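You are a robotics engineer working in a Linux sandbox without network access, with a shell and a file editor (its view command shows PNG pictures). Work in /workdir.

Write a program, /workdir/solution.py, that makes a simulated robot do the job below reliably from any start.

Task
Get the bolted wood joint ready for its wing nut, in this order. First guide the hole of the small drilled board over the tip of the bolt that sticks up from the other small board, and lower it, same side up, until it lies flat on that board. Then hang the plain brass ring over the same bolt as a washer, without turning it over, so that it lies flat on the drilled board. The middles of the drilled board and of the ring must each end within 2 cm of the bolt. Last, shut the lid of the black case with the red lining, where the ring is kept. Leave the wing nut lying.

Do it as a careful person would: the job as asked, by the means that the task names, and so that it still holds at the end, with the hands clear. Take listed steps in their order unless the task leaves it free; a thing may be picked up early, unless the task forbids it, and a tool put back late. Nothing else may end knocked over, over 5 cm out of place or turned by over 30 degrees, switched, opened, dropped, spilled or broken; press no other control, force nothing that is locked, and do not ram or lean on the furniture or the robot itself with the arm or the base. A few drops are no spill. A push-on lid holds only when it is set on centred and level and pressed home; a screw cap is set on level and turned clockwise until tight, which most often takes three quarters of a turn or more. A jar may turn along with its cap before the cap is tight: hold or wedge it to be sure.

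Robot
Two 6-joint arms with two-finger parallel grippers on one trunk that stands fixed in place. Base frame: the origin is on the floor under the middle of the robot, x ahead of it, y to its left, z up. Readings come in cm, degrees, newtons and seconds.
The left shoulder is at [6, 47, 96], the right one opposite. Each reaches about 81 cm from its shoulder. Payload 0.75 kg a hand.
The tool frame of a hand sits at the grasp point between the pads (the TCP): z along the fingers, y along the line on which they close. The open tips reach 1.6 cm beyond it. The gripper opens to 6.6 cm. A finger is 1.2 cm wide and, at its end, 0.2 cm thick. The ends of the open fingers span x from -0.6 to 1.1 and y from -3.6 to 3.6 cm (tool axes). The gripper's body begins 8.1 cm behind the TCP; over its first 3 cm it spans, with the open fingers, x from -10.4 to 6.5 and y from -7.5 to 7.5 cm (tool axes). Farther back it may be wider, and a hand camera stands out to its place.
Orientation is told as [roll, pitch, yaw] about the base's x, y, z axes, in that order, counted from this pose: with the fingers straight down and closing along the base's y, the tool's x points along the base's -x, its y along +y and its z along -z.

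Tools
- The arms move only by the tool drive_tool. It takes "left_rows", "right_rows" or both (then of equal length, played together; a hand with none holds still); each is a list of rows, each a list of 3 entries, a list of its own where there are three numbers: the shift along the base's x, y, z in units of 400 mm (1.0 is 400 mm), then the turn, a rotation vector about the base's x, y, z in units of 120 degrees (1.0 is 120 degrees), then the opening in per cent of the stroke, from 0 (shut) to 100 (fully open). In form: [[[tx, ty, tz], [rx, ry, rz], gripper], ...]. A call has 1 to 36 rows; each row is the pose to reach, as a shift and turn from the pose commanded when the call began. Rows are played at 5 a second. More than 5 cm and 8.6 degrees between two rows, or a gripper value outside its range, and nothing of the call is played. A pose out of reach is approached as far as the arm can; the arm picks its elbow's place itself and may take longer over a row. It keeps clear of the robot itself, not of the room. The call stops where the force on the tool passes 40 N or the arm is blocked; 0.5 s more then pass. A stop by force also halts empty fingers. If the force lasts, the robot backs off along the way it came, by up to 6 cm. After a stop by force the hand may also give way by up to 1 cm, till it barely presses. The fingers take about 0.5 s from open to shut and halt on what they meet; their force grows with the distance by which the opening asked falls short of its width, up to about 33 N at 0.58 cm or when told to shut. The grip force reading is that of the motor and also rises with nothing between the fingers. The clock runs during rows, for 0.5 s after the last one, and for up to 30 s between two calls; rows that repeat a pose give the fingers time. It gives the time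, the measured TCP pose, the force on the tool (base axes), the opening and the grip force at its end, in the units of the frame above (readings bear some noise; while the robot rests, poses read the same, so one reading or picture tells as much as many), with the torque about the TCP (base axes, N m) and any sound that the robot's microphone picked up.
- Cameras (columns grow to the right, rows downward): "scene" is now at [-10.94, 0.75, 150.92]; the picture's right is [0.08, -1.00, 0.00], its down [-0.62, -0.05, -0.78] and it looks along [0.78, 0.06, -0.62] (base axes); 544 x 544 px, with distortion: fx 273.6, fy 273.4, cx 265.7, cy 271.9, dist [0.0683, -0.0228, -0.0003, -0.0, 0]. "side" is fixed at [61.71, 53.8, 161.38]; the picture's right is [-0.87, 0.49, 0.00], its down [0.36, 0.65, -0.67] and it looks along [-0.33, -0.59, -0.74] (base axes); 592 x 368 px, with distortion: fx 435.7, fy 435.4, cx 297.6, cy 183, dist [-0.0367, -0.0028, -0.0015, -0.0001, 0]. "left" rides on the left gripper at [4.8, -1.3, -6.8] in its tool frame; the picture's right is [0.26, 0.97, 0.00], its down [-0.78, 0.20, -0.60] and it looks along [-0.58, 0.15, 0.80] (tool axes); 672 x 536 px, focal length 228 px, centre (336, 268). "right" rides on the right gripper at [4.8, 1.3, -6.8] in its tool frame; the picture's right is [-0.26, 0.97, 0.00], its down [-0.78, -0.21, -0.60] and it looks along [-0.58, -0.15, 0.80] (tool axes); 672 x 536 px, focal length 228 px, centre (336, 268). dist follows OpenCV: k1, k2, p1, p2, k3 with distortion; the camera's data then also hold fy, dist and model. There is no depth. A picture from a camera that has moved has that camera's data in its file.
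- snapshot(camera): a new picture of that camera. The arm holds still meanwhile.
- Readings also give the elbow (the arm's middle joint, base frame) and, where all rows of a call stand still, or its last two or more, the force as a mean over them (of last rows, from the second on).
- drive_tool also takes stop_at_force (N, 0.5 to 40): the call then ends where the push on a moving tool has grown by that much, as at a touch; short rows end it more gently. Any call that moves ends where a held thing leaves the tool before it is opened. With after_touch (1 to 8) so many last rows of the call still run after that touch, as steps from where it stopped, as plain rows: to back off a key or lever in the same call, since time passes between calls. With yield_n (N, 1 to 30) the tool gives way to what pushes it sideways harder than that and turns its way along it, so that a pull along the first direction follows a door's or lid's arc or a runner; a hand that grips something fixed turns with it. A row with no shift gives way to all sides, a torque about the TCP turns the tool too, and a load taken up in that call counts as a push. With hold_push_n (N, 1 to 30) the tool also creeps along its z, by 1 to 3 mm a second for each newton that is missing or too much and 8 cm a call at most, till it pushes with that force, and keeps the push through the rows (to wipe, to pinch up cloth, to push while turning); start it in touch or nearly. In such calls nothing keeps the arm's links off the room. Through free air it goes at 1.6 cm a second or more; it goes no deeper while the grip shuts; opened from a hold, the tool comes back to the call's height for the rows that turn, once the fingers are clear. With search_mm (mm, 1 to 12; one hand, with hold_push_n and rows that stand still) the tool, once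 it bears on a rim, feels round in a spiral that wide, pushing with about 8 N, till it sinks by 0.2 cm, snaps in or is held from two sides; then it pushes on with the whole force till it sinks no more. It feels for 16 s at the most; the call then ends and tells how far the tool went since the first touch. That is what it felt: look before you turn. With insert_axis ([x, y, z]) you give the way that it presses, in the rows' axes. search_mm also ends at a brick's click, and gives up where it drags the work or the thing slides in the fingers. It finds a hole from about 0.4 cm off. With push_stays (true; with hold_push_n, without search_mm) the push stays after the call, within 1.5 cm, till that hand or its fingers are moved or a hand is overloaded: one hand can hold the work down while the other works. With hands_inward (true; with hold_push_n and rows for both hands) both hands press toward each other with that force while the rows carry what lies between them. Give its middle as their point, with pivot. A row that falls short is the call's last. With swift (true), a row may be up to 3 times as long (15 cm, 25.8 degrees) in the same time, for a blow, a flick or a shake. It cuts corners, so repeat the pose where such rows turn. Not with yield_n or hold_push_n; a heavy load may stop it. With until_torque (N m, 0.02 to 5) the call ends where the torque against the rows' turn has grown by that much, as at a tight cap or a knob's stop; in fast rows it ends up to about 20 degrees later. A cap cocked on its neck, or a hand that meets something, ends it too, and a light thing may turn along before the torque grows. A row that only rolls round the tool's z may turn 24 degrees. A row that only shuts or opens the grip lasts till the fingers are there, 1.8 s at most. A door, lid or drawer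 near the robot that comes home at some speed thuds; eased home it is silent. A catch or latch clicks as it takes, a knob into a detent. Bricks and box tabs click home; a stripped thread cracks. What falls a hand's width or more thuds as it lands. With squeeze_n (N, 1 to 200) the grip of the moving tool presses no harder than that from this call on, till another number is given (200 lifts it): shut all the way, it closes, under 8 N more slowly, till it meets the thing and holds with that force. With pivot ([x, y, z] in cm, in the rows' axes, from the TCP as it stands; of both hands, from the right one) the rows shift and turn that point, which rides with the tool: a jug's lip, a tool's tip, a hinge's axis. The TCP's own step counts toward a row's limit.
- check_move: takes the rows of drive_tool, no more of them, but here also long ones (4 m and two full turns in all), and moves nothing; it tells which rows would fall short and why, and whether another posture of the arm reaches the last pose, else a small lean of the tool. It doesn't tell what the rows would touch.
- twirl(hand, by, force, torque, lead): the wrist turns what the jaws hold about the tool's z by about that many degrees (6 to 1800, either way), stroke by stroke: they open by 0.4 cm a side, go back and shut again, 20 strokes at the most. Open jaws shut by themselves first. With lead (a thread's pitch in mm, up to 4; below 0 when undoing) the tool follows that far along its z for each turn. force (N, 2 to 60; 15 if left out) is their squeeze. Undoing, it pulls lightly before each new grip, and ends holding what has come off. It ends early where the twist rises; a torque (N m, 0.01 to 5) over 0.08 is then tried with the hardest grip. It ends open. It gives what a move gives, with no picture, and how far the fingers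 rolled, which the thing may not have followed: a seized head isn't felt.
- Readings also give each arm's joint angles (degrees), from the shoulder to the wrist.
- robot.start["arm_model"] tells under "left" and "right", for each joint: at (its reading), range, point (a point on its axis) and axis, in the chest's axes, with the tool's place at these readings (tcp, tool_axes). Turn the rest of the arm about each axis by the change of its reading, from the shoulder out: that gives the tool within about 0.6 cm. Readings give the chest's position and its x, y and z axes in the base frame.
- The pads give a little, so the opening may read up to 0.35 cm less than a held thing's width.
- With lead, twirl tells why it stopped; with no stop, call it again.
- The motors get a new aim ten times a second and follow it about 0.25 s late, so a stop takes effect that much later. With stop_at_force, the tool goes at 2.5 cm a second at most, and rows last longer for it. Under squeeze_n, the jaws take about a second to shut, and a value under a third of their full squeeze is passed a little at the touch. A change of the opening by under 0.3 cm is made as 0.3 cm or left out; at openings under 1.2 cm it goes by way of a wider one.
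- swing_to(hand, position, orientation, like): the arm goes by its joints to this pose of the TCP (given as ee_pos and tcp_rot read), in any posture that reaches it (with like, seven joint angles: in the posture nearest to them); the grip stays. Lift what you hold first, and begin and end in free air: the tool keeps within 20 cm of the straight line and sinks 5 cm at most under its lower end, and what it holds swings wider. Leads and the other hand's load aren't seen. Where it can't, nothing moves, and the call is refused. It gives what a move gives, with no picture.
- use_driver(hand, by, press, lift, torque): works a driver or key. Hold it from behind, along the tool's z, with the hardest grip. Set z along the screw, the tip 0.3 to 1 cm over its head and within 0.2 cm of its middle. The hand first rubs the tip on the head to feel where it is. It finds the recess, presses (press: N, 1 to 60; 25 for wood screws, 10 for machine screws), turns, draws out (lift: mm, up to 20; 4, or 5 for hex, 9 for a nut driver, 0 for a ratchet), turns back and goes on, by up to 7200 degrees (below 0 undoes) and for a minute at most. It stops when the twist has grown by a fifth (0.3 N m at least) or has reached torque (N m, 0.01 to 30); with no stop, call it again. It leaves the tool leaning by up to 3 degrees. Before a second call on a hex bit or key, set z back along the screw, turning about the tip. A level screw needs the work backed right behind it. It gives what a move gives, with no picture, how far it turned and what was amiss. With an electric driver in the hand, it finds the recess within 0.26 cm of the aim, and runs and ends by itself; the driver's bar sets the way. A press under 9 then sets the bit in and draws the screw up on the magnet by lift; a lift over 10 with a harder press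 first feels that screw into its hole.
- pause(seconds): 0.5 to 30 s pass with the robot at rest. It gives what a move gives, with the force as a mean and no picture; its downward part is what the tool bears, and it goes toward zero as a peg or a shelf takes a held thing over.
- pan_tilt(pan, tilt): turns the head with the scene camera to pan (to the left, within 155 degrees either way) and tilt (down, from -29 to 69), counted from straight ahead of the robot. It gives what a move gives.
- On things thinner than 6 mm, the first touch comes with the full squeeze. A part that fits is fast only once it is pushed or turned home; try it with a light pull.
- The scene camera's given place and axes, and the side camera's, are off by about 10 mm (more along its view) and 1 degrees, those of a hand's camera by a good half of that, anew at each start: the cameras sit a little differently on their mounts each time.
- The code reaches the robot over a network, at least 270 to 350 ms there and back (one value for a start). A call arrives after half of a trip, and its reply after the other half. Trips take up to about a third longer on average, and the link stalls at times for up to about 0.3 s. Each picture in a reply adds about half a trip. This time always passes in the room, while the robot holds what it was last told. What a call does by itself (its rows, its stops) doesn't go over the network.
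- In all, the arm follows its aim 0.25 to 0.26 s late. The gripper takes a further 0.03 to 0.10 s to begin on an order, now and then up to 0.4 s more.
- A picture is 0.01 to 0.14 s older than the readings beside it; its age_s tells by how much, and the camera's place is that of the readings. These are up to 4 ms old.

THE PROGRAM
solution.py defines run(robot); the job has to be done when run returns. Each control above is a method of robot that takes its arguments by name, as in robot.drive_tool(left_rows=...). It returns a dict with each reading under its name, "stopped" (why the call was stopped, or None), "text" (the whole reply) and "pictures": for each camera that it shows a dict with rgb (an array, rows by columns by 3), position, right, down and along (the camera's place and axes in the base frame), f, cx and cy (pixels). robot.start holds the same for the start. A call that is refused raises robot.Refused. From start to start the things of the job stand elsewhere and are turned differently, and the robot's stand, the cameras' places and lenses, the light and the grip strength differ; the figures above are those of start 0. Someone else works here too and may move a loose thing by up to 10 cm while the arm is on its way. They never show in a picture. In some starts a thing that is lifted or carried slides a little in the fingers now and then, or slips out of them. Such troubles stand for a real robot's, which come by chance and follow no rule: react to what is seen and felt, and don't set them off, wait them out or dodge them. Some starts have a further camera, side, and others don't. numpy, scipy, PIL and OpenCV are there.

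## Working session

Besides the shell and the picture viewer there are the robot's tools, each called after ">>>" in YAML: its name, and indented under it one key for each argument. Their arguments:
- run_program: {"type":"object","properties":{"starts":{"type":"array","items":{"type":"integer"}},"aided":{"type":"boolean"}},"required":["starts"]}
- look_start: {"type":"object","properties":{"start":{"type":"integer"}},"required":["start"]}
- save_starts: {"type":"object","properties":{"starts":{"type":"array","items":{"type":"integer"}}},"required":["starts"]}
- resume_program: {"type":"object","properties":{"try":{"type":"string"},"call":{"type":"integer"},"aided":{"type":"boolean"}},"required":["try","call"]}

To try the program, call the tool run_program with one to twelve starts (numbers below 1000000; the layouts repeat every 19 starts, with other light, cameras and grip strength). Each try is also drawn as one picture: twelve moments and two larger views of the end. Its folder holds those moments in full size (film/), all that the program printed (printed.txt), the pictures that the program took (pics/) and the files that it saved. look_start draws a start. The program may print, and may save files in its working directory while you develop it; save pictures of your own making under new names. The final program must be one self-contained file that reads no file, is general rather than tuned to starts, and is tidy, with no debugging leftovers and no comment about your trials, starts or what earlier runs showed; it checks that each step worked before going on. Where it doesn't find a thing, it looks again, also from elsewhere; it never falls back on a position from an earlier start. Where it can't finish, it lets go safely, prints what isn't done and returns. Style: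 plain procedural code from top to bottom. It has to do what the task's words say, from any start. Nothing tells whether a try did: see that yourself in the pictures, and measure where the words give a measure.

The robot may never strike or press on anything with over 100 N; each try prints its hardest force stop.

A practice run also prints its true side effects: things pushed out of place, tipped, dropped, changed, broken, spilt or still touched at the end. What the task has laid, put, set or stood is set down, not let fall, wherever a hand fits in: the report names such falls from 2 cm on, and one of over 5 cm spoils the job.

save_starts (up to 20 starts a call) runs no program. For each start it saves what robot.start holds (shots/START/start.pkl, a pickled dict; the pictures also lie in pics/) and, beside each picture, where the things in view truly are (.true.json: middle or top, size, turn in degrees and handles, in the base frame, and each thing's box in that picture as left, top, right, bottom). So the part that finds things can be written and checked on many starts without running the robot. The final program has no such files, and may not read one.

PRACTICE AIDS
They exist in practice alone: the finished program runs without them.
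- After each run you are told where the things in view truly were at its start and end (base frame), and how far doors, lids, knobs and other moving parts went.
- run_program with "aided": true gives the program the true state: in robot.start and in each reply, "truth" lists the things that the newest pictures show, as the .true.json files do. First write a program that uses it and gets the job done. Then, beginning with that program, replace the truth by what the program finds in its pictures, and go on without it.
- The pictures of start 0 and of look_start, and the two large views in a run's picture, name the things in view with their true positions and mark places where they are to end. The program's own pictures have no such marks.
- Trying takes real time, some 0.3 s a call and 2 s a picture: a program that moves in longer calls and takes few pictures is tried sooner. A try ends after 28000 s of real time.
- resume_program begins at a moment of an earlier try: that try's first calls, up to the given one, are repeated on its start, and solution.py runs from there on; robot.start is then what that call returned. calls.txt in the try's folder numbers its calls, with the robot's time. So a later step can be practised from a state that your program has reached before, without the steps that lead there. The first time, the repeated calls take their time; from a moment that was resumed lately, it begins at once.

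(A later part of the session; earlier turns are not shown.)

>>> run_program:
  starts: [58,61,69,70,71,72,73,74,75,76,77,78]

```text
start 58: the program ran to its end; ended at 194 s after 115 calls; force stops 0; side effects: none; picture: runs/028_start58/film.png
truly, at the start (base frame, cm): drilled board middle [44.2, 20.6, 80.9], turned -90.0 degrees; board with bolt middle [49.9, 4.2, 83.1], turned -50.0 degrees; brass ring middle [42.9, -15.3, 85.4], turned -90.0 degrees; red-lined case lid middle [57.7, -20.4, 92.2], turned to 104.0 degrees (shut 0.0, open 104.0); cleaner spray trigger middle [46.7, -35.1, 102.6], turned to -0.0 degrees (shut 0.0, open 22.0); buffing pad middle [42.9, -15.3, 82.9], turned -90.0 degrees; weed control spray trigger middle [55.9, -34.5, 102.6], turned to -0.0 degrees (shut 0.0, open 22.0); cleaner spray bottle middle [44.3, -37.8, 93.5], turned -132.0 degrees; red-lined case middle [47.0, -19.8, 82.5], turned -93.0 degrees; coiled black cable middle [48.8, -23.4, 81.6]; weed control spray bottle middle [53.5, -37.2, 93.5], turned -132.0 degrees; glue bottle cap middle [35.8, -53.3, 91.1], turned -150.0 degrees; small screwdriver middle [57.7, 26.2, 82.0], turned -2.0 degrees; glue bottle middle [35.8, -53.3, 86.2], turned -150.0 degrees; smoked plastic case lid middle [74.9, -17.1, 104.3], turned to -0.0 degrees (shut 0.0, open 100.0)
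truly, at the end (base frame, cm): drilled board middle [50.1, 4.3, 82.8], turned -107.0 degrees; board with bolt middle [50.0, 4.3, 83.1], turned -50.0 degrees; brass ring middle [50.2, 4.1, 84.2], turned -70.0 degrees; red-lined case lid middle [46.8, -19.9, 86.2], turned to -0.0 degrees (shut 0.0, open 104.0); buffing pad middle [42.8, -15.5, 82.9], turned -89.0 degrees; cleaner spray trigger middle [46.7, -35.1, 102.6], turned to -0.0 degrees (shut 0.0, open 22.0); red-lined case middle [46.9, -19.9, 82.5], turned -92.0 degrees; coiled black cable middle [48.7, -23.6, 81.6]; cleaner spray bottle middle [44.3, -37.8, 93.5], turned -132.0 degrees; weed control spray trigger middle [55.9, -34.5, 102.6], turned to -0.0 degrees (shut 0.0, open 22.0); weed control spray bottle middle [53.5, -37.2, 93.5], turned -132.0 degrees; small screwdriver middle [57.7, 26.2, 82.0], turned -2.0 degrees; wing nut middle [62.0, 8.0, 81.0], turned -90.0 degrees; pliers handle middle [53.7, 28.6, 80.4], turned to 0.0 degrees (shut 0.0, open 30.0); pliers middle [53.5, 30.5, 80.4], turned -12.0 degrees; bent chrome tube middle [62.6, 25.3, 81.1], turned -106.0 degrees
truly, parts that move: red-lined case lid turns from 0 (shut) to 104 (open) degrees: 104 at the start, -0 to 104 on the way, -0 at the end; cleaner spray trigger turns from 0 (shut) to 22 (open) degrees: -0 at the start, -0 to -0 on the way, -0 at the end; weed control spray trigger turns from 0 (shut) to 22 (open) degrees: -0 at the start, -0 to -0 on the way, -0 at the end; smoked plastic case lid turns from 0 (shut) to 100 (open) degrees: -0 at the start, -0 to -0 on the way, -0 at the end; pliers handle turns from 0 (shut) to 30 (open) degrees: 0 at the start, 0 to 0 on the way, 0 at the end; oilstone box lid turns from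 0 (shut) to 108 (open) degrees: 108 at the start, 108 to 108 on the way, 108 at the end; parts organiser lid turns from 0 (shut) to 92 (open) degrees: -0 at the start, -0 to -0 on the way, -0 at the end; clear storage box lid turns from 0 (shut) to 100 (open) degrees: -0 at the start, -0 to -0 on the way, -0 at the end

start 61: the program ran to its end; ended at 179 s after 105 calls; force stops 0; side effects: none; picture: runs/028_start61/film.png
truly, at the start (base frame, cm): drilled board middle [41.4, 21.0, 80.9], turned -90.0 degrees; board with bolt middle [39.1, 6.2, 83.1], turned -84.0 degrees; brass ring middle [37.9, -15.3, 85.4], turned -90.0 degrees; red-lined case lid middle [52.7, -20.4, 92.2], turned to 104.0 degrees (shut 0.0, open 104.0); cleaner spray trigger middle [41.7, -35.1, 102.6], turned to -0.0 degrees (shut 0.0, open 22.0); weed control spray trigger middle [50.9, -34.5, 102.6], turned to -0.0 degrees (shut 0.0, open 22.0); buffing pad middle [37.9, -15.3, 82.9], turned -90.0 degrees; cleaner spray bottle middle [39.3, -37.8, 93.5], turned -132.0 degrees; red-lined case middle [42.0, -19.8, 82.5], turned -93.0 degrees; coiled black cable middle [43.8, -23.4, 81.6]; weed control spray bottle middle [48.5, -37.2, 93.5], turned -132.0 degrees; glue bottle cap middle [30.8, -53.3, 91.1], turned -150.0 degrees; smoked plastic case lid middle [69.9, -17.1, 104.3], turned to -0.0 degrees (shut 0.0, open 100.0); small screwdriver middle [52.7, 26.2, 82.0], turned -2.0 degrees; wing nut middle [57.0, 8.0, 81.0], turned -90.0 degrees; smoked plastic case middle [70.0, -17.1, 101.0], turned -90.0 degrees
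truly, at the end (base frame, cm): drilled board middle [39.3, 6.0, 82.8], turned -114.0 degrees; board with bolt middle [39.3, 6.0, 83.1], turned -84.0 degrees; brass ring middle [39.2, 5.8, 84.2], turned -137.0 degrees; red-lined case lid middle [41.9, -19.9, 86.2], turned to -0.0 degrees (shut 0.0, open 104.0); buffing pad middle [37.8, -15.4, 82.9], turned -89.0 degrees; cleaner spray trigger middle [41.7, -35.1, 102.6], turned to -0.0 degrees (shut 0.0, open 22.0); red-lined case middle [42.0, -19.9, 82.5], turned -92.0 degrees; coiled black cable middle [43.8, -23.5, 81.6]; cleaner spray bottle middle [39.3, -37.8, 93.5], turned -132.0 degrees; weed control spray trigger middle [50.9, -34.5, 102.6], turned to -0.0 degrees (shut 0.0, open 22.0); weed control spray bottle middle [48.5, -37.2, 93.5], turned -132.0 degrees; small screwdriver middle [52.7, 26.2, 82.0], turned -2.0 degrees; wing nut middle [57.0, 8.0, 81.0], turned -90.0 degrees; pliers handle middle [48.7, 28.6, 80.4], turned to 0.0 degrees (shut 0.0, open 30.0); pliers middle [48.5, 30.5, 80.4], turned -12.0 degrees; bent chrome tube middle [57.6, 25.3, 81.1], turned -106.0 degrees
truly, parts that move: red-lined case lid turns from 0 (shut) to 104 (open) degrees: 104 at the start, -0 to 104 on the way, -0 at the end; cleaner spray trigger turns from 0 (shut) to 22 (open) degrees: -0 at the start, -0 to -0 on the way, -0 at the end; weed control spray trigger turns from 0 (shut) to 22 (open) degrees: -0 at the start, -0 to -0 on the way, -0 at the end; smoked plastic case lid turns from 0 (shut) to 100 (open) degrees: -0 at the start, -0 to -0 on the way, -0 at the end; pliers handle turns from 0 (shut) to 30 (open) degrees: 0 at the start, 0 to 0 on the way, 0 at the end; parts organiser lid turns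 from 0 (shut) to 92 (open) degrees: -0 at the start, -0 to -0 on the way, -0 at the end; clear storage box lid turns from 0 (shut) to 100 (open) degrees: -0 at the start, -0 to -0 on the way, -0 at the end
hang_ring: the thing slipped out of the fingers

start 69: the program ran to its end; ended at 189 s after 111 calls; force stops 0; side effects: none; picture: runs/028_start69/film.png
truly, at the start (base frame, cm): drilled board middle [38.7, 23.9, 80.9], turned -90.0 degrees; board with bolt middle [42.4, 7.1, 83.1], turned -72.0 degrees; brass ring middle [37.9, -10.3, 85.4], turned -90.0 degrees; red-lined case lid middle [52.7, -15.4, 92.2], turned to 104.0 degrees (shut 0.0, open 104.0); cleaner spray trigger middle [41.7, -30.1, 102.6], turned to -0.0 degrees (shut 0.0, open 22.0); buffing pad middle [37.9, -10.3, 82.9], turned -90.0 degrees; weed control spray trigger middle [50.9, -29.5, 102.6], turned to -0.0 degrees (shut 0.0, open 22.0); cleaner spray bottle middle [39.3, -32.8, 93.5], turned -132.0 degrees; red-lined case middle [42.0, -14.8, 82.5], turned -93.0 degrees; coiled black cable middle [43.8, -18.4, 81.6]; weed control spray bottle middle [48.5, -32.2, 93.5], turned -132.0 degrees; glue bottle cap middle [30.8, -48.3, 91.1], turned -150.0 degrees; wing nut middle [57.0, 13.0, 81.0], turned -90.0 degrees; small screwdriver middle [52.7, 31.2, 82.0], turned -2.0 degrees; pliers handle middle [48.7, 33.6, 80.4], turned to 0.0 degrees (shut 0.0, open 30.0); smoked plastic case lid middle [69.9, -12.1, 104.3], turned to -0.0 degrees (shut 0.0, open 100.0)
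truly, at the end (base frame, cm): drilled board middle [42.6, 7.1, 82.8], turned -111.0 degrees; board with bolt middle [42.6, 7.2, 83.1], turned -72.0 degrees; brass ring middle [42.7, 7.1, 84.2], turned -75.0 degrees; red-lined case lid middle [41.9, -14.9, 86.2], turned to -0.0 degrees (shut 0.0, open 104.0); buffing pad middle [37.7, -10.5, 82.9], turned -89.0 degrees; cleaner spray trigger middle [41.7, -30.1, 102.6], turned to -0.0 degrees (shut 0.0, open 22.0); red-lined case middle [41.9, -14.9, 82.5], turned -92.0 degrees; coiled black cable middle [43.7, -18.5, 81.6]; cleaner spray bottle middle [39.3, -32.8, 93.5], turned -132.0 degrees; weed control spray bottle middle [48.5, -32.2, 93.5], turned -132.0 degrees; small screwdriver middle [52.7, 31.2, 82.0], turned -2.0 degrees; wing nut middle [57.0, 13.0, 81.0], turned -90.0 degrees; pliers handle middle [48.7, 33.6, 80.4], turned to 0.0 degrees (shut 0.0, open 30.0); 50 mm bolt middle [59.9, -16.6, 80.9], turned -75.0 degrees; 40 mm bolt middle [59.7, -6.8, 80.9], turned -75.0 degrees; pliers middle [48.5, 35.5, 80.4], turned -12.0 degrees
truly, parts that move: red-lined case lid turns from 0 (shut) to 104 (open) degrees: 104 at the start, -0 to 104 on the way, -0 at the end; cleaner spray trigger turns from 0 (shut) to 22 (open) degrees: -0 at the start, -0 to -0 on the way, -0 at the end; weed control spray trigger turns from 0 (shut) to 22 (open) degrees: -0 at the start, -0 to -0 on the way, -0 at the end; pliers handle turns from 0 (shut) to 30 (open) degrees: 0 at the start, 0 to 0 on the way, 0 at the end; smoked plastic case lid turns from 0 (shut) to 100 (open) degrees: -0 at the start, -0 to -0 on the way, -0 at the end; oilstone box lid turns from 0 (shut) to 108 (open) degrees: 108 at the start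, 108 to 108 on the way, 108 at the end; clear storage box lid turns from 0 (shut) to 100 (open) degrees: -0 at the start, -0 to -0 on the way, -0 at the end; parts organiser lid turns from 0 (shut) to 92 (open) degrees: -0 at the start, -0 to -0 on the way, -0 at the end

start 70: the program ran to its end; ended at 191 s after 115 calls; force stops 0; side effects: none; picture: runs/028_start70/film.png
truly, at the start (base frame, cm): drilled board middle [39.1, 20.9, 80.9], turned -90.0 degrees; board with bolt middle [45.7, 10.2, 83.1], turned -33.0 degrees; brass ring middle [37.9, -10.3, 85.4], turned -90.0 degrees; red-lined case lid middle [52.7, -15.4, 92.2], turned to 104.0 degrees (shut 0.0, open 104.0); cleaner spray trigger middle [41.7, -30.1, 102.6], turned to -0.0 degrees (shut 0.0, open 22.0); buffing pad middle [37.9, -10.3, 82.9], turned -90.0 degrees; weed control spray trigger middle [50.9, -29.5, 102.6], turned to -0.0 degrees (shut 0.0, open 22.0); cleaner spray bottle middle [39.3, -32.8, 93.5], turned -132.0 degrees; red-lined case middle [42.0, -14.8, 82.5], turned -93.0 degrees; coiled black cable middle [43.8, -18.4, 81.6]; weed control spray bottle middle [48.5, -32.2, 93.5], turned -132.0 degrees; glue bottle cap middle [30.8, -48.3, 91.1], turned -150.0 degrees; wing nut middle [57.0, 13.0, 81.0], turned -90.0 degrees; small screwdriver middle [52.7, 31.2, 82.0], turned -2.0 degrees; 30 mm bolt middle [59.6, 3.0, 80.9], turned -75.0 degrees; smoked plastic case lid middle [69.9, -12.2, 104.3], turned to -0.0 degrees (shut 0.0, open 100.0)
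truly, at the end (base frame, cm): drilled board middle [42.4, 2.8, 82.8], turned -109.0 degrees; board with bolt middle [42.4, 2.9, 83.1], turned -32.0 degrees; brass ring middle [42.6, 2.7, 84.2], turned -79.0 degrees; red-lined case lid middle [42.0, -14.8, 86.2], turned to -0.0 degrees (shut 0.0, open 104.0); buffing pad middle [38.0, -10.3, 82.9], turned -90.0 degrees; cleaner spray trigger middle [41.7, -30.1, 102.6], turned to -0.0 degrees (shut 0.0, open 22.0); red-lined case middle [42.1, -14.8, 82.5], turned -93.0 degrees; coiled black cable middle [43.9, -18.4, 81.6]; weed control spray trigger middle [50.9, -29.5, 102.6], turned to -0.0 degrees (shut 0.0, open 22.0); cleaner spray bottle middle [39.3, -32.8, 93.5], turned -132.0 degrees; weed control spray bottle middle [48.5, -32.2, 93.5], turned -132.0 degrees; small screwdriver middle [52.7, 31.2, 82.0], turned -2.0 degrees; wing nut middle [57.0, 13.0, 81.0], turned -90.0 degrees; pliers handle middle [48.7, 33.6, 80.4], turned to 0.0 degrees (shut 0.0, open 30.0); pliers middle [48.5, 35.5, 80.4], turned -12.0 degrees; bent chrome tube middle [57.7, 30.3, 81.1], turned -106.0 degrees
truly, parts that move: red-lined case lid turns from 0 (shut) to 104 (open) degrees: 104 at the start, -0 to 104 on the way, -0 at the end; cleaner spray trigger turns from 0 (shut) to 22 (open) degrees: -0 at the start, -0 to -0 on the way, -0 at the end; weed control spray trigger turns from 0 (shut) to 22 (open) degrees: -0 at the start, -0 to -0 on the way, -0 at the end; smoked plastic case lid turns from 0 (shut) to 100 (open) degrees: -0 at the start, -0 to -0 on the way, -0 at the end; pliers handle turns from 0 (shut) to 30 (open) degrees: 0 at the start, 0 to 0 on the way, 0 at the end; parts organiser lid turns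 from 0 (shut) to 92 (open) degrees: -0 at the start, -0 to -0 on the way, -0 at the end; clear storage box lid turns from 0 (shut) to 100 (open) degrees: -0 at the start, -0 to -0 on the way, -0 at the end
mount_board: the thing slipped out of the fingers
check_board: the drilled board is not on the bolt

start 71: the program ran to its end; ended at 184 s after 105 calls; force stops 0; side effects: none; picture: runs/028_start71/film.png
truly, at the start (base frame, cm): drilled board middle [42.0, 21.2, 80.9], turned -90.0 degrees; board with bolt middle [43.1, 7.4, 83.1], turned -95.0 degrees; brass ring middle [37.9, -10.3, 85.4], turned -90.0 degrees; red-lined case lid middle [52.7, -15.4, 92.2], turned to 104.0 degrees (shut 0.0, open 104.0); cleaner spray trigger middle [41.7, -30.1, 102.6], turned to -0.0 degrees (shut 0.0, open 22.0); weed control spray trigger middle [50.9, -29.5, 102.6], turned to -0.0 degrees (shut 0.0, open 22.0); cleaner spray bottle middle [39.3, -32.8, 93.5], turned -132.0 degrees; buffing pad middle [37.9, -10.3, 82.9], turned -90.0 degrees; weed control spray bottle middle [48.5, -32.2, 93.5], turned -132.0 degrees; red-lined case middle [42.0, -14.8, 82.5], turned -93.0 degrees; coiled black cable middle [43.8, -18.4, 81.6]; glue bottle cap middle [30.8, -48.3, 91.1], turned -150.0 degrees; smoked plastic case lid middle [69.9, -12.2, 104.3], turned to -0.0 degrees (shut 0.0, open 100.0); glue bottle middle [30.8, -48.3, 86.2], turned -150.0 degrees; smoked plastic case middle [70.0, -12.2, 101.0], turned -90.0 degrees; wing nut middle [57.0, 13.0, 81.0], turned -90.0 degrees
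truly, at the end (base frame, cm): drilled board middle [43.2, 7.5, 82.8], turned -110.0 degrees; board with bolt middle [43.1, 7.5, 83.1], turned -95.0 degrees; brass ring middle [43.7, 7.1, 84.2], turned -71.0 degrees; red-lined case lid middle [41.9, -15.2, 86.2], turned to -0.0 degrees (shut 0.0, open 104.0); buffing pad middle [37.8, -10.8, 82.9], turned -89.0 degrees; cleaner spray trigger middle [41.7, -30.1, 102.6], turned to -0.0 degrees (shut 0.0, open 22.0); red-lined case middle [42.0, -15.2, 82.5], turned -92.0 degrees; coiled black cable middle [43.8, -18.8, 81.6]; weed control spray trigger middle [50.9, -29.5, 102.6], turned to -0.0 degrees (shut 0.0, open 22.0); cleaner spray bottle middle [39.3, -32.8, 93.5], turned -132.0 degrees; weed control spray bottle middle [48.5, -32.2, 93.5], turned -132.0 degrees; small screwdriver middle [52.7, 31.2, 82.0], turned -2.0 degrees; 50 mm bolt middle [59.9, -16.6, 80.9], turned -75.0 degrees; wing nut middle [57.0, 13.0, 81.0], turned -90.0 degrees; pliers handle middle [48.7, 33.6, 80.4], turned to 0.0 degrees (shut 0.0, open 30.0); pliers middle [48.5, 35.5, 80.4], turned -12.0 degrees
truly, parts that move: red-lined case lid turns from 0 (shut) to 104 (open) degrees: 104 at the start, -0 to 104 on the way, -0 at the end; cleaner spray trigger turns from 0 (shut) to 22 (open) degrees: -0 at the start, -0 to -0 on the way, -0 at the end; weed control spray trigger turns from 0 (shut) to 22 (open) degrees: -0 at the start, -0 to -0 on the way, -0 at the end; smoked plastic case lid turns from 0 (shut) to 100 (open) degrees: -0 at the start, -0 to -0 on the way, -0 at the end; pliers handle turns from 0 (shut) to 30 (open) degrees: 0 at the start, 0 to 0 on the way, 0 at the end; parts organiser lid turns from 0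 (shut) to 92 (open) degrees: -0 at the start, -0 to -0 on the way, -0 at the end; clear storage box lid turns from 0 (shut) to 100 (open) degrees: -0 at the start, -0 to -0 on the way, -0 at the end

start 72: the program ran to its end; ended at 192 s after 112 calls; force stops 0; side effects: none; picture: runs/028_start72/film.png
truly, at the start (base frame, cm): drilled board middle [53.3, 19.4, 80.9], turned -90.0 degrees; board with bolt middle [41.2, 5.6, 83.1], turned 93.0 degrees; brass ring middle [37.9, -10.3, 85.4], turned -90.0 degrees; red-lined case lid middle [52.7, -15.4, 92.2], turned to 104.0 degrees (shut 0.0, open 104.0); cleaner spray trigger middle [41.7, -30.1, 102.6], turned to -0.0 degrees (shut 0.0, open 22.0); weed control spray trigger middle [50.9, -29.5, 102.6], turned to -0.0 degrees (shut 0.0, open 22.0); hand drill crank middle [43.6, 64.2, 84.9], turned to 0.0 degrees (shut 0.0, open 360.0); cleaner spray bottle middle [39.3, -32.8, 93.5], turned -132.0 degrees; hand drill chuck middle [40.8, 68.5, 81.7], turned to 0.0 degrees (shut 0.0, open 360.0); flaring tool middle [46.9, 74.7, 82.5], turned 97.0 degrees; right case latch middle [36.1, 89.4, 87.2], turned to 140.0 degrees (shut 0.0, open 140.0); buffing pad middle [37.9, -10.3, 82.9], turned -90.0 degrees; weed control spray bottle middle [48.5, -32.2, 93.5], turned -132.0 degrees; hand drill middle [43.1, 55.6, 81.8], turned 100.0 degrees; red-lined case middle [42.0, -14.8, 82.5], turned -93.0 degrees; coiled black cable middle [43.8, -18.4, 81.6]
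truly, at the end (base frame, cm): drilled board middle [41.3, 5.7, 82.8], turned -113.0 degrees; board with bolt middle [41.2, 5.7, 83.1], turned 93.0 degrees; brass ring middle [41.4, 5.7, 84.2], turned -73.0 degrees; red-lined case lid middle [41.9, -14.9, 86.2], turned to -0.0 degrees (shut 0.0, open 104.0); buffing pad middle [37.8, -10.4, 82.9], turned -89.0 degrees; cleaner spray trigger middle [41.7, -30.1, 102.6], turned to -0.0 degrees (shut 0.0, open 22.0); red-lined case middle [41.9, -14.9, 82.5], turned -92.0 degrees; coiled black cable middle [43.8, -18.5, 81.6]; cleaner spray bottle middle [39.3, -32.8, 93.5], turned -132.0 degrees; weed control spray trigger middle [50.9, -29.5, 102.6], turned to -0.0 degrees (shut 0.0, open 22.0); weed control spray bottle middle [48.5, -32.2, 93.5], turned -132.0 degrees; small screwdriver middle [52.7, 31.2, 82.0], turned -2.0 degrees; wing nut middle [57.0, 13.0, 81.0], turned -90.0 degrees; pliers handle middle [48.7, 33.6, 80.4], turned to 0.0 degrees (shut 0.0, open 30.0); pliers middle [48.5, 35.5, 80.4], turned -12.0 degrees; bent chrome tube middle [57.7, 30.3, 81.1], turned -106.0 degrees
truly, parts that move: red-lined case lid turns from 0 (shut) to 104 (open) degrees: 104 at the start, -0 to 104 on the way, -0 at the end; cleaner spray trigger turns from 0 (shut) to 22 (open) degrees: -0 at the start, -0 to -0 on the way, -0 at the end; weed control spray trigger turns from 0 (shut) to 22 (open) degrees: -0 at the start, -0 to -0 on the way, -0 at the end; hand drill crank turns from 0 (shut) to 360 (open) degrees: 0 at the start, 0 to 0 on the way, 0 at the end; hand drill chuck turns from 0 (shut) to 360 (open) degrees: 0 at the start, 0 to 0 on the way, 0 at the end; right case latch turns from 0 (shut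) to 140 (open) degrees: 140 at the start, 140 to 140 on the way, 140 at the end; pliers handle turns from 0 (shut) to 30 (open) degrees: 0 at the start, 0 to 0 on the way, 0 at the end; oilstone box lid turns from 0 (shut) to 108 (open) degrees: 108 at the start, 108 to 108 on the way, 108 at the end

start 73: the program ran to its end; ended at 170 s after 103 calls; force stops 0; side effects: none; picture: runs/028_start73/film.png
truly, at the start (base frame, cm): drilled board middle [41.4, 18.5, 80.9], turned -90.0 degrees; board with bolt middle [42.4, 2.9, 83.1], turned 176.0 degrees; brass ring middle [37.9, -10.3, 85.4], turned -90.0 degrees; red-lined case lid middle [52.7, -15.4, 92.2], turned to 104.0 degrees (shut 0.0, open 104.0); cleaner spray trigger middle [41.7, -30.1, 102.6], turned to -0.0 degrees (shut 0.0, open 22.0); weed control spray trigger middle [50.9, -29.5, 102.6], turned to -0.0 degrees (shut 0.0, open 22.0); cleaner spray bottle middle [39.3, -32.8, 93.5], turned -132.0 degrees; buffing pad middle [37.9, -10.3, 82.9], turned -90.0 degrees; weed control spray bottle middle [48.5, -32.2, 93.5], turned -132.0 degrees; red-lined case middle [42.0, -14.8, 82.5], turned -93.0 degrees; coiled black cable middle [43.8, -18.4, 81.6]; glue bottle cap middle [30.8, -48.3, 91.1], turned -150.0 degrees; smoked plastic case lid middle [69.9, -12.1, 104.3], turned to -0.0 degrees (shut 0.0, open 100.0); glue bottle middle [30.8, -48.3, 86.2], turned -150.0 degrees; smoked plastic case middle [70.0, -12.1, 101.0], turned -90.0 degrees; putty tin middle [41.3, -53.5, 90.8], turned -150.0 degrees
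truly, at the end (base frame, cm): drilled board middle [42.5, 3.1, 82.8], turned -104.0 degrees; board with bolt middle [42.5, 3.2, 83.1], turned 176.0 degrees; brass ring middle [42.5, 3.1, 84.2], turned -74.0 degrees; red-lined case lid middle [42.0, -14.8, 86.2], turned to -0.0 degrees (shut 0.0, open 104.0); buffing pad middle [38.0, -10.3, 82.9], turned -90.0 degrees; cleaner spray trigger middle [41.7, -30.1, 102.6], turned to -0.0 degrees (shut 0.0, open 22.0); red-lined case middle [42.1, -14.8, 82.5], turned -93.0 degrees; coiled black cable middle [43.9, -18.4, 81.6]; weed control spray trigger middle [50.9, -29.5, 102.6], turned to -0.0 degrees (shut 0.0, open 22.0); cleaner spray bottle middle [39.3, -32.8, 93.5], turned -132.0 degrees; weed control spray bottle middle [48.5, -32.2, 93.5], turned -132.0 degrees; small screwdriver middle [52.7, 31.2, 82.0], turned -2.0 degrees; wing nut middle [57.0, 13.0, 81.0], turned -90.0 degrees; pliers handle middle [48.7, 33.6, 80.4], turned to 0.0 degrees (shut 0.0, open 30.0); pliers middle [48.5, 35.5, 80.4], turned -12.0 degrees; bent chrome tube middle [57.6, 30.3, 81.1], turned -106.0 degrees
truly, parts that move: red-lined case lid turns from 0 (shut) to 104 (open) degrees: 104 at the start, -0 to 104 on the way, -0 at the end; cleaner spray trigger turns from 0 (shut) to 22 (open) degrees: -0 at the start, -0 to -0 on the way, -0 at the end; weed control spray trigger turns from 0 (shut) to 22 (open) degrees: -0 at the start, -0 to -0 on the way, -0 at the end; smoked plastic case lid turns from 0 (shut) to 100 (open) degrees: -0 at the start, -0 to -0 on the way, -0 at the end; pliers handle turns from 0 (shut) to 30 (open) degrees: 0 at the start, 0 to 0 on the way, 0 at the end; parts organiser lid turns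 from 0 (shut) to 92 (open) degrees: -0 at the start, -0 to -0 on the way, -0 at the end; clear storage box lid turns from 0 (shut) to 100 (open) degrees: -0 at the start, -0 to -0 on the way, -0 at the end

start 74: the program ran to its end; ended at 168 s after 96 calls; force stops 0; side effects: none; picture: runs/028_start74/film.png
truly, at the start (base frame, cm): drilled board middle [45.7, 23.2, 80.9], turned -90.0 degrees; board with bolt middle [51.9, 5.9, 83.1], turned -123.0 degrees; brass ring middle [42.9, -10.3, 85.4], turned -90.0 degrees; red-lined case lid middle [57.7, -15.4, 92.2], turned to 104.0 degrees (shut 0.0, open 104.0); cleaner spray trigger middle [46.7, -30.1, 102.6], turned to -0.0 degrees (shut 0.0, open 22.0); weed control spray trigger middle [55.9, -29.5, 102.6], turned to -0.0 degrees (shut 0.0, open 22.0); cleaner spray bottle middle [44.3, -32.8, 93.5], turned -132.0 degrees; buffing pad middle [42.9, -10.3, 82.9], turned -90.0 degrees; red-lined case middle [47.0, -14.8, 82.5], turned -93.0 degrees; coiled black cable middle [48.8, -18.4, 81.6]; weed control spray bottle middle [53.5, -32.2, 93.5], turned -132.0 degrees; glue bottle cap middle [35.8, -48.3, 91.1], turned -150.0 degrees; glue bottle middle [35.8, -48.3, 86.2], turned -150.0 degrees; putty tin middle [46.3, -53.5, 90.8], turned -150.0 degrees; small screwdriver middle [57.7, 31.2, 82.0], turned -2.0 degrees
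truly, at the end (base frame, cm): drilled board middle [52.1, 6.1, 82.8], turned -122.0 degrees; board with bolt middle [52.0, 6.2, 83.1], turned -122.0 degrees; brass ring middle [52.1, 6.2, 84.2], turned -76.0 degrees; red-lined case lid middle [47.1, -14.7, 86.2], turned to -0.0 degrees (shut 0.0, open 104.0); buffing pad middle [43.0, -10.2, 82.9], turned -90.0 degrees; cleaner spray trigger middle [46.7, -30.1, 102.6], turned to -0.0 degrees (shut 0.0, open 22.0); red-lined case middle [47.1, -14.7, 82.5], turned -93.0 degrees; coiled black cable middle [48.9, -18.4, 81.6]; cleaner spray bottle middle [44.3, -32.8, 93.5], turned -132.0 degrees; weed control spray trigger middle [55.9, -29.5, 102.6], turned to -0.0 degrees (shut 0.0, open 22.0); weed control spray bottle middle [53.5, -32.2, 93.5], turned -132.0 degrees; small screwdriver middle [57.7, 31.2, 82.0], turned -2.0 degrees; wing nut middle [62.0, 13.0, 81.0], turned -90.0 degrees; pliers handle middle [53.7, 33.6, 80.4], turned to 0.0 degrees (shut 0.0, open 30.0); pliers middle [53.5, 35.5, 80.4], turned -12.0 degrees; bent chrome tube middle [62.6, 30.3, 81.1], turned -106.0 degrees
truly, parts that move: red-lined case lid turns from 0 (shut) to 104 (open) degrees: 104 at the start, -0 to 104 on the way, -0 at the end; cleaner spray trigger turns from 0 (shut) to 22 (open) degrees: -0 at the start, -0 to -0 on the way, -0 at the end; weed control spray trigger turns from 0 (shut) to 22 (open) degrees: -0 at the start, -0 to -0 on the way, -0 at the end; pliers handle turns from 0 (shut) to 30 (open) degrees: 0 at the start, 0 to 0 on the way, 0 at the end; oilstone box lid turns from 0 (shut) to 108 (open) degrees: 108 at the start, 108 to 108 on the way, 108 at the end; parts organiser lid turns from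 0 (shut) to 92 (open) degrees: -0 at the start, -0 to -0 on the way, -0 at the end; smoked plastic case lid turns from 0 (shut) to 100 (open) degrees: -0 at the start, -0 to -0 on the way, -0 at the end; clear storage box lid turns from 0 (shut) to 100 (open) degrees: -0 at the start, -0 to -0 on the way, -0 at the end

start 75: the program ran to its end; ended at 194 s after 117 calls; force stops 1, the hardest at 40 N; side effects: none; picture: runs/028_start75/film.png
truly, at the start (base frame, cm): drilled board middle [46.2, 18.5, 80.9], turned -90.0 degrees; board with bolt middle [47.5, 3.0, 83.1], turned 84.0 degrees; brass ring middle [42.9, -15.3, 85.4], turned -90.0 degrees; red-lined case lid middle [57.7, -20.4, 92.2], turned to 104.0 degrees (shut 0.0, open 104.0); cleaner spray trigger middle [46.7, -35.1, 102.6], turned to -0.0 degrees (shut 0.0, open 22.0); weed control spray trigger middle [55.9, -34.5, 102.6], turned to -0.0 degrees (shut 0.0, open 22.0); cleaner spray bottle middle [44.3, -37.8, 93.5], turned -132.0 degrees; buffing pad middle [42.9, -15.3, 82.9], turned -90.0 degrees; red-lined case middle [47.0, -19.8, 82.5], turned -93.0 degrees; weed control spray bottle middle [53.5, -37.2, 93.5], turned -132.0 degrees; coiled black cable middle [48.8, -23.4, 81.6]; glue bottle cap middle [35.8, -53.3, 91.1], turned -150.0 degrees; small screwdriver middle [57.7, 26.2, 82.0], turned -2.0 degrees; pliers handle middle [53.7, 28.6, 80.4], turned to 0.0 degrees (shut 0.0, open 30.0); glue bottle middle [35.8, -53.3, 86.2], turned -150.0 degrees; wing nut middle [62.0, 8.0, 81.0], turned -90.0 degrees
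truly, at the end (base frame, cm): drilled board middle [47.5, 3.0, 82.8], turned -110.0 degrees; board with bolt middle [47.5, 3.2, 83.1], turned 83.0 degrees; brass ring middle [47.8, 3.0, 84.2], turned -73.0 degrees; red-lined case lid middle [46.9, -19.8, 86.2], turned to -0.0 degrees (shut 0.0, open 104.0); buffing pad middle [42.8, -15.4, 82.9], turned -90.0 degrees; cleaner spray trigger middle [46.7, -35.1, 102.6], turned to -0.0 degrees (shut 0.0, open 22.0); red-lined case middle [46.9, -19.8, 82.5], turned -92.0 degrees; coiled black cable middle [48.7, -23.5, 81.6]; cleaner spray bottle middle [44.3, -37.8, 93.5], turned -132.0 degrees; weed control spray trigger middle [55.9, -34.5, 102.6], turned to -0.0 degrees (shut 0.0, open 22.0); weed control spray bottle middle [53.5, -37.2, 93.5], turned -132.0 degrees; small screwdriver middle [57.7, 26.2, 82.0], turned -2.0 degrees; wing nut middle [62.0, 8.0, 81.0], turned -90.0 degrees; pliers handle middle [53.7, 28.6, 80.4], turned to 0.0 degrees (shut 0.0, open 30.0); pliers middle [53.5, 30.5, 80.4], turned -12.0 degrees; bent chrome tube middle [62.6, 25.3, 81.1], turned -106.0 degrees
truly, parts that move: red-lined case lid turns from 0 (shut) to 104 (open) degrees: 104 at the start, -0 to 104 on the way, -0 at the end; cleaner spray trigger turns from 0 (shut) to 22 (open) degrees: -0 at the start, -0 to -0 on the way, -0 at the end; weed control spray trigger turns from 0 (shut) to 22 (open) degrees: -0 at the start, -0 to -0 on the way, -0 at the end; pliers handle turns from 0 (shut) to 30 (open) degrees: 0 at the start, 0 to 0 on the way, 0 at the end; oilstone box lid turns from 0 (shut) to 108 (open) degrees: 108 at the start, 108 to 108 on the way, 108 at the end; parts organiser lid turns from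 0 (shut) to 92 (open) degrees: -0 at the start, -0 to -0 on the way, -0 at the end; smoked plastic case lid turns from 0 (shut) to 100 (open) degrees: -0 at the start, -0 to -0 on the way, -0 at the end; clear storage box lid turns from 0 (shut) to 100 (open) degrees: -0 at the start, -0 to -0 on the way, -0 at the end
mount_board: the left hand was stopped: stopped in row 2 (left hand): the force on the tool passed its limit at 40 N (the readings are from after the stop); the commanded pose is now the measured one
check_board: the drilled board is not on the bolt

start 76: the program ran to its end; ended at 172 s after 101 calls; force stops 0; side effects: none; picture: runs/028_start76/film.png
truly, at the start (base frame, cm): drilled board middle [39.1, 24.4, 80.9], turned -90.0 degrees; board with bolt middle [44.4, 6.4, 83.1], turned 22.0 degrees; brass ring middle [37.9, -10.3, 85.4], turned -90.0 degrees; red-lined case lid middle [52.7, -15.4, 92.2], turned to 104.0 degrees (shut 0.0, open 104.0); cleaner spray trigger middle [41.7, -30.1, 102.6], turned to -0.0 degrees (shut 0.0, open 22.0); buffing pad middle [37.9, -10.3, 82.9], turned -90.0 degrees; weed control spray trigger middle [50.9, -29.5, 102.6], turned to -0.0 degrees (shut 0.0, open 22.0); cleaner spray bottle middle [39.3, -32.8, 93.5], turned -132.0 degrees; red-lined case middle [42.0, -14.8, 82.5], turned -93.0 degrees; coiled black cable middle [43.8, -18.4, 81.6]; weed control spray bottle middle [48.5, -32.2, 93.5], turned -132.0 degrees; glue bottle cap middle [30.8, -48.3, 91.1], turned -150.0 degrees; wing nut middle [57.0, 13.0, 81.0], turned -90.0 degrees; small screwdriver middle [52.7, 31.2, 82.0], turned -2.0 degrees; smoked plastic case lid middle [69.9, -12.2, 104.3], turned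 to -0.0 degrees (shut 0.0, open 100.0); glue bottle middle [30.8, -48.3, 86.2], turned -150.0 degrees
truly, at the end (base frame, cm): drilled board middle [44.5, 6.7, 82.8], turned -111.0 degrees; board with bolt middle [44.5, 6.7, 83.1], turned 22.0 degrees; brass ring middle [44.4, 6.7, 84.2], turned -74.0 degrees; red-lined case lid middle [41.8, -14.9, 86.2], turned to -0.0 degrees (shut 0.0, open 104.0); buffing pad middle [37.8, -10.3, 82.9], turned -90.0 degrees; cleaner spray trigger middle [41.7, -30.1, 102.6], turned to -0.0 degrees (shut 0.0, open 22.0); red-lined case middle [41.9, -14.9, 82.5], turned -93.0 degrees; coiled black cable middle [43.7, -18.5, 81.6]; weed control spray trigger middle [50.9, -29.5, 102.6], turned to -0.0 degrees (shut 0.0, open 22.0); cleaner spray bottle middle [39.3, -32.8, 93.5], turned -132.0 degrees; weed control spray bottle middle [48.5, -32.2, 93.5], turned -132.0 degrees; small screwdriver middle [52.7, 31.2, 82.0], turned -2.0 degrees; wing nut middle [57.0, 13.0, 81.0], turned -90.0 degrees; pliers handle middle [48.7, 33.6, 80.4], turned to 0.0 degrees (shut 0.0, open 30.0); pliers middle [48.5, 35.5, 80.4], turned -12.0 degrees; bent chrome tube middle [57.7, 30.3, 81.1], turned -106.0 degrees
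truly, parts that move: red-lined case lid turns from 0 (shut) to 104 (open) degrees: 104 at the start, -0 to 104 on the way, -0 at the end; cleaner spray trigger turns from 0 (shut) to 22 (open) degrees: -0 at the start, -0 to -0 on the way, -0 at the end; weed control spray trigger turns from 0 (shut) to 22 (open) degrees: -0 at the start, -0 to -0 on the way, -0 at the end; smoked plastic case lid turns from 0 (shut) to 100 (open) degrees: -0 at the start, -0 to -0 on the way, -0 at the end; pliers handle turns from 0 (shut) to 30 (open) degrees: 0 at the start, 0 to 0 on the way, 0 at the end; parts organiser lid turns from 0 (shut) to 92 (open) degrees: -0 at the start, -0 to -0 on the way, -0 at the end; clear storage box lid turns from 0 (shut) to 100 (open) degrees: -0 at the start, -0 to -0 on the way, -0 at the end

start 77: the program ran to its end; ended at 174 s after 100 calls; force stops 0; side effects: none; picture: runs/028_start77/film.png
truly, at the start (base frame, cm): drilled board middle [44.2, 20.6, 80.9], turned -90.0 degrees; board with bolt middle [49.9, 4.2, 83.1], turned -50.0 degrees; brass ring middle [42.9, -15.3, 85.4], turned -90.0 degrees; red-lined case lid middle [57.7, -20.4, 92.2], turned to 104.0 degrees (shut 0.0, open 104.0); cleaner spray trigger middle [46.7, -35.1, 102.6], turned to -0.0 degrees (shut 0.0, open 22.0); buffing pad middle [42.9, -15.3, 82.9], turned -90.0 degrees; weed control spray trigger middle [55.9, -34.5, 102.6], turned to -0.0 degrees (shut 0.0, open 22.0); cleaner spray bottle middle [44.3, -37.8, 93.5], turned -132.0 degrees; red-lined case middle [47.0, -19.8, 82.5], turned -93.0 degrees; coiled black cable middle [48.8, -23.4, 81.6]; weed control spray bottle middle [53.5, -37.2, 93.5], turned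 -132.0 degrees; glue bottle cap middle [35.8, -53.3, 91.1], turned -150.0 degrees; small screwdriver middle [57.7, 26.2, 82.0], turned -2.0 degrees; glue bottle middle [35.8, -53.3, 86.2], turned -150.0 degrees; pliers handle middle [53.7, 28.6, 80.4], turned to 0.0 degrees (shut 0.0, open 30.0)
truly, at the end (base frame, cm): drilled board middle [50.1, 4.2, 82.8], turned -107.0 degrees; board with bolt middle [50.1, 4.2, 83.1], turned -50.0 degrees; brass ring middle [50.1, 4.2, 84.2], turned -69.0 degrees; red-lined case lid middle [46.8, -20.0, 86.2], turned to -0.0 degrees (shut 0.0, open 104.0); buffing pad middle [42.7, -15.5, 82.9], turned -89.0 degrees; cleaner spray trigger middle [46.7, -35.1, 102.6], turned to -0.0 degrees (shut 0.0, open 22.0); red-lined case middle [46.9, -20.0, 82.5], turned -92.0 degrees; coiled black cable middle [48.7, -23.6, 81.6]; weed control spray trigger middle [55.9, -34.5, 102.6], turned to -0.0 degrees (shut 0.0, open 22.0); cleaner spray bottle middle [44.3, -37.8, 93.5], turned -132.0 degrees; weed control spray bottle middle [53.5, -37.2, 93.5], turned -132.0 degrees; small screwdriver middle [57.7, 26.2, 82.0], turned -2.0 degrees; wing nut middle [62.0, 8.0, 81.0], turned -90.0 degrees; pliers handle middle [53.7, 28.6, 80.4], turned to 0.0 degrees (shut 0.0, open 30.0); pliers middle [53.5, 30.5, 80.4], turned -12.0 degrees; smoked plastic case middle [75.0, -17.1, 101.0], turned -90.0 degrees
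truly, parts that move: red-lined case lid turns from 0 (shut) to 104 (open) degrees: 104 at the start, -0 to 104 on the way, -0 at the end; cleaner spray trigger turns from 0 (shut) to 22 (open) degrees: -0 at the start, -0 to -0 on the way, -0 at the end; weed control spray trigger turns from 0 (shut) to 22 (open) degrees: -0 at the start, -0 to -0 on the way, -0 at the end; pliers handle turns from 0 (shut) to 30 (open) degrees: 0 at the start, 0 to 0 on the way, 0 at the end; oilstone box lid turns from 0 (shut) to 108 (open) degrees: 108 at the start, 108 to 108 on the way, 108 at the end; parts organiser lid turns from 0 (shut) to 92 (open) degrees: -0 at the start, -0 to -0 on the way, -0 at the end; smoked plastic case lid turns from 0 (shut) to 100 (open) degrees: -0 at the start, -0 to -0 on the way, -0 at the end; clear storage box lid turns from 0 (shut) to 100 (open) degrees: -0 at the start, -0 to -0 on the way, -0 at the end

start 78: the program ran to its end; ended at 189 s after 117 calls; force stops 0; side effects: none; picture: runs/028_start78/film.png
truly, at the start (base frame, cm): drilled board middle [42.2, 16.3, 80.9], turned -90.0 degrees; board with bolt middle [39.2, 4.8, 83.1], turned 30.0 degrees; brass ring middle [37.9, -15.3, 85.4], turned -90.0 degrees; red-lined case lid middle [52.7, -20.4, 92.2], turned to 104.0 degrees (shut 0.0, open 104.0); cleaner spray trigger middle [41.7, -35.1, 102.6], turned to -0.0 degrees (shut 0.0, open 22.0); weed control spray trigger middle [50.9, -34.5, 102.6], turned to -0.0 degrees (shut 0.0, open 22.0); buffing pad middle [37.9, -15.3, 82.9], turned -90.0 degrees; cleaner spray bottle middle [39.3, -37.8, 93.5], turned -132.0 degrees; red-lined case middle [42.0, -19.8, 82.5], turned -93.0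 degrees; coiled black cable middle [43.8, -23.4, 81.6]; weed control spray bottle middle [48.5, -37.2, 93.5], turned -132.0 degrees; smoked plastic case lid middle [69.9, -17.1, 104.3], turned to -0.0 degrees (shut 0.0, open 100.0); glue bottle cap middle [30.8, -53.3, 91.1], turned -150.0 degrees; wing nut middle [57.0, 8.0, 81.0], turned -90.0 degrees; smoked plastic case middle [70.0, -17.1, 101.0], turned -90.0 degrees; small screwdriver middle [52.7, 26.2, 82.0], turned -2.0 degrees
truly, at the end (base frame, cm): drilled board middle [39.3, 4.8, 82.8], turned -114.0 degrees; board with bolt middle [39.3, 4.9, 83.1], turned 30.0 degrees; brass ring middle [39.5, 4.8, 84.2], turned -80.0 degrees; red-lined case lid middle [42.1, -19.8, 86.2], turned to -0.0 degrees (shut 0.0, open 104.0); buffing pad middle [38.1, -15.2, 82.9], turned -90.0 degrees; cleaner spray trigger middle [41.7, -35.1, 102.6], turned to -0.0 degrees (shut 0.0, open 22.0); red-lined case middle [42.1, -19.8, 82.5], turned -93.0 degrees; coiled black cable middle [43.9, -23.4, 81.6]; weed control spray trigger middle [50.9, -34.5, 102.6], turned to -0.0 degrees (shut 0.0, open 22.0); cleaner spray bottle middle [39.3, -37.8, 93.5], turned -132.0 degrees; weed control spray bottle middle [48.5, -37.2, 93.5], turned -132.0 degrees; small screwdriver middle [52.7, 26.2, 82.0], turned -2.0 degrees; wing nut middle [57.0, 8.0, 81.0], turned -90.0 degrees; pliers handle middle [48.7, 28.6, 80.4], turned to 0.0 degrees (shut 0.0, open 30.0); pliers middle [48.5, 30.5, 80.4], turned -12.0 degrees; bent chrome tube middle [57.6, 25.3, 81.1], turned -106.0 degrees
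truly, parts that move: red-lined case lid turns from 0 (shut) to 104 (open) degrees: 104 at the start, -0 to 104 on the way, -0 at the end; cleaner spray trigger turns from 0 (shut) to 22 (open) degrees: -0 at the start, -0 to -0 on the way, -0 at the end; weed control spray trigger turns from 0 (shut) to 22 (open) degrees: -0 at the start, -0 to -0 on the way, -0 at the end; smoked plastic case lid turns from 0 (shut) to 100 (open) degrees: -0 at the start, -0 to -0 on the way, -0 at the end; pliers handle turns from 0 (shut) to 30 (open) degrees: 0 at the start, 0 to 0 on the way, 0 at the end; parts organiser lid turns from 0 (shut) to 92 (open) degrees: -0 at the start, -0 to -0 on the way, -0 at the end; clear storage box lid turns from 0 (shut) to 100 (open) degrees: -0 at the start, -0 to -0 on the way, -0 at the end
```

```bash
cd /workdir && cp solution.py dev/final_028.txt; sed -n 1,75p runs/028_start75/calls.txt | tr '\n' ';'; ls runs/028_start75/pics | grep png | tr '\n' ' '
```

```text
1 1.9 s drive_tool;2 2.2 s snapshot;3 7.7 s drive_tool;4 12.9 s drive_tool;5 13.2 s snapshot;6 15.0 s drive_tool;7 15.3 s snapshot;8 17.3 s drive_tool;9 17.7 s snapshot;10 19.4 s drive_tool;11 20.7 s drive_tool;12 21.0 s snapshot;13 24.6 s drive_tool;14 25.8 s drive_tool;15 26.2 s snapshot;16 28.2 s drive_tool;17 28.5 s snapshot;18 30.6 s drive_tool;19 32.2 s drive_tool;20 32.6 s snapshot;21 34.6 s drive_tool;22 35.0 s snapshot;23 37.0 s drive_tool;24 37.3 s snapshot;25 39.2 s drive_tool;26 39.5 s snapshot;27 40.9 s drive_tool;28 41.3 s snapshot;29 42.8 s drive_tool;30 44.4 s drive_tool;31 46.4 s drive_tool;32 48.9 s drive_tool;33 49.2 s snapshot;34 50.8 s drive_tool;35 51.1 s snapshot;36 53.2 s drive_tool;37 53.5 s snapshot;38 55.5 s drive_tool;39 55.9 s snapshot;40 57.7 s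 drive_tool;41 58.0 s snapshot;42 60.1 s drive_tool;43 60.4 s snapshot;44 62.8 s drive_tool;45 64.5 s drive_tool;46 64.8 s snapshot;47 67.4 s drive_tool;48 68.7 s drive_tool;49 69.0 s snapshot;50 70.9 s drive_tool;51 72.3 s drive_tool;52 72.6 s snapshot;53 75.5 s drive_tool;54 77.2 s drive_tool;55 79.8 s drive_tool;56 82.0 s drive_tool;57 84.1 s drive_tool;58 85.5 s drive_tool;59 87.6 s drive_tool;60 89.2 s drive_tool;61 89.5 s snapshot;62 91.7 s drive_tool;63 92.0 s snapshot;64 95.4 s drive_tool;65 95.8 s snapshot;66 97.8 s drive_tool;67 98.1 s snapshot;68 99.9 s drive_tool;69 100.2 s snapshot;70 102.0 s drive_tool;71 102.4 s snapshot;72 103.8 s drive_tool;73 104.1 s snapshot;74 106.1 s drive_tool;75 107.9 s drive_tool;000_left.png 000_right.png 000_scene.png 000_side.png 002_right.png 007_left.png 009_left.png 011_left.png 015_left.png 019_left.png 021_left.png 025_left.png 027_left.png 030_left.png 032_left.png 034_left.png 041_left.png 043_left.png 045_left.png 048_left.png 050_left.png 052_left.png 056_left.png 060_left.png 063_left.png 075_left.png 077_left.png 080_left.png 082_left.png 084_left.png 087_left.png 089_left.png 096_left.png 107_left.png 111_left.png 117_right.png 134_left.png 143_left.png 
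```

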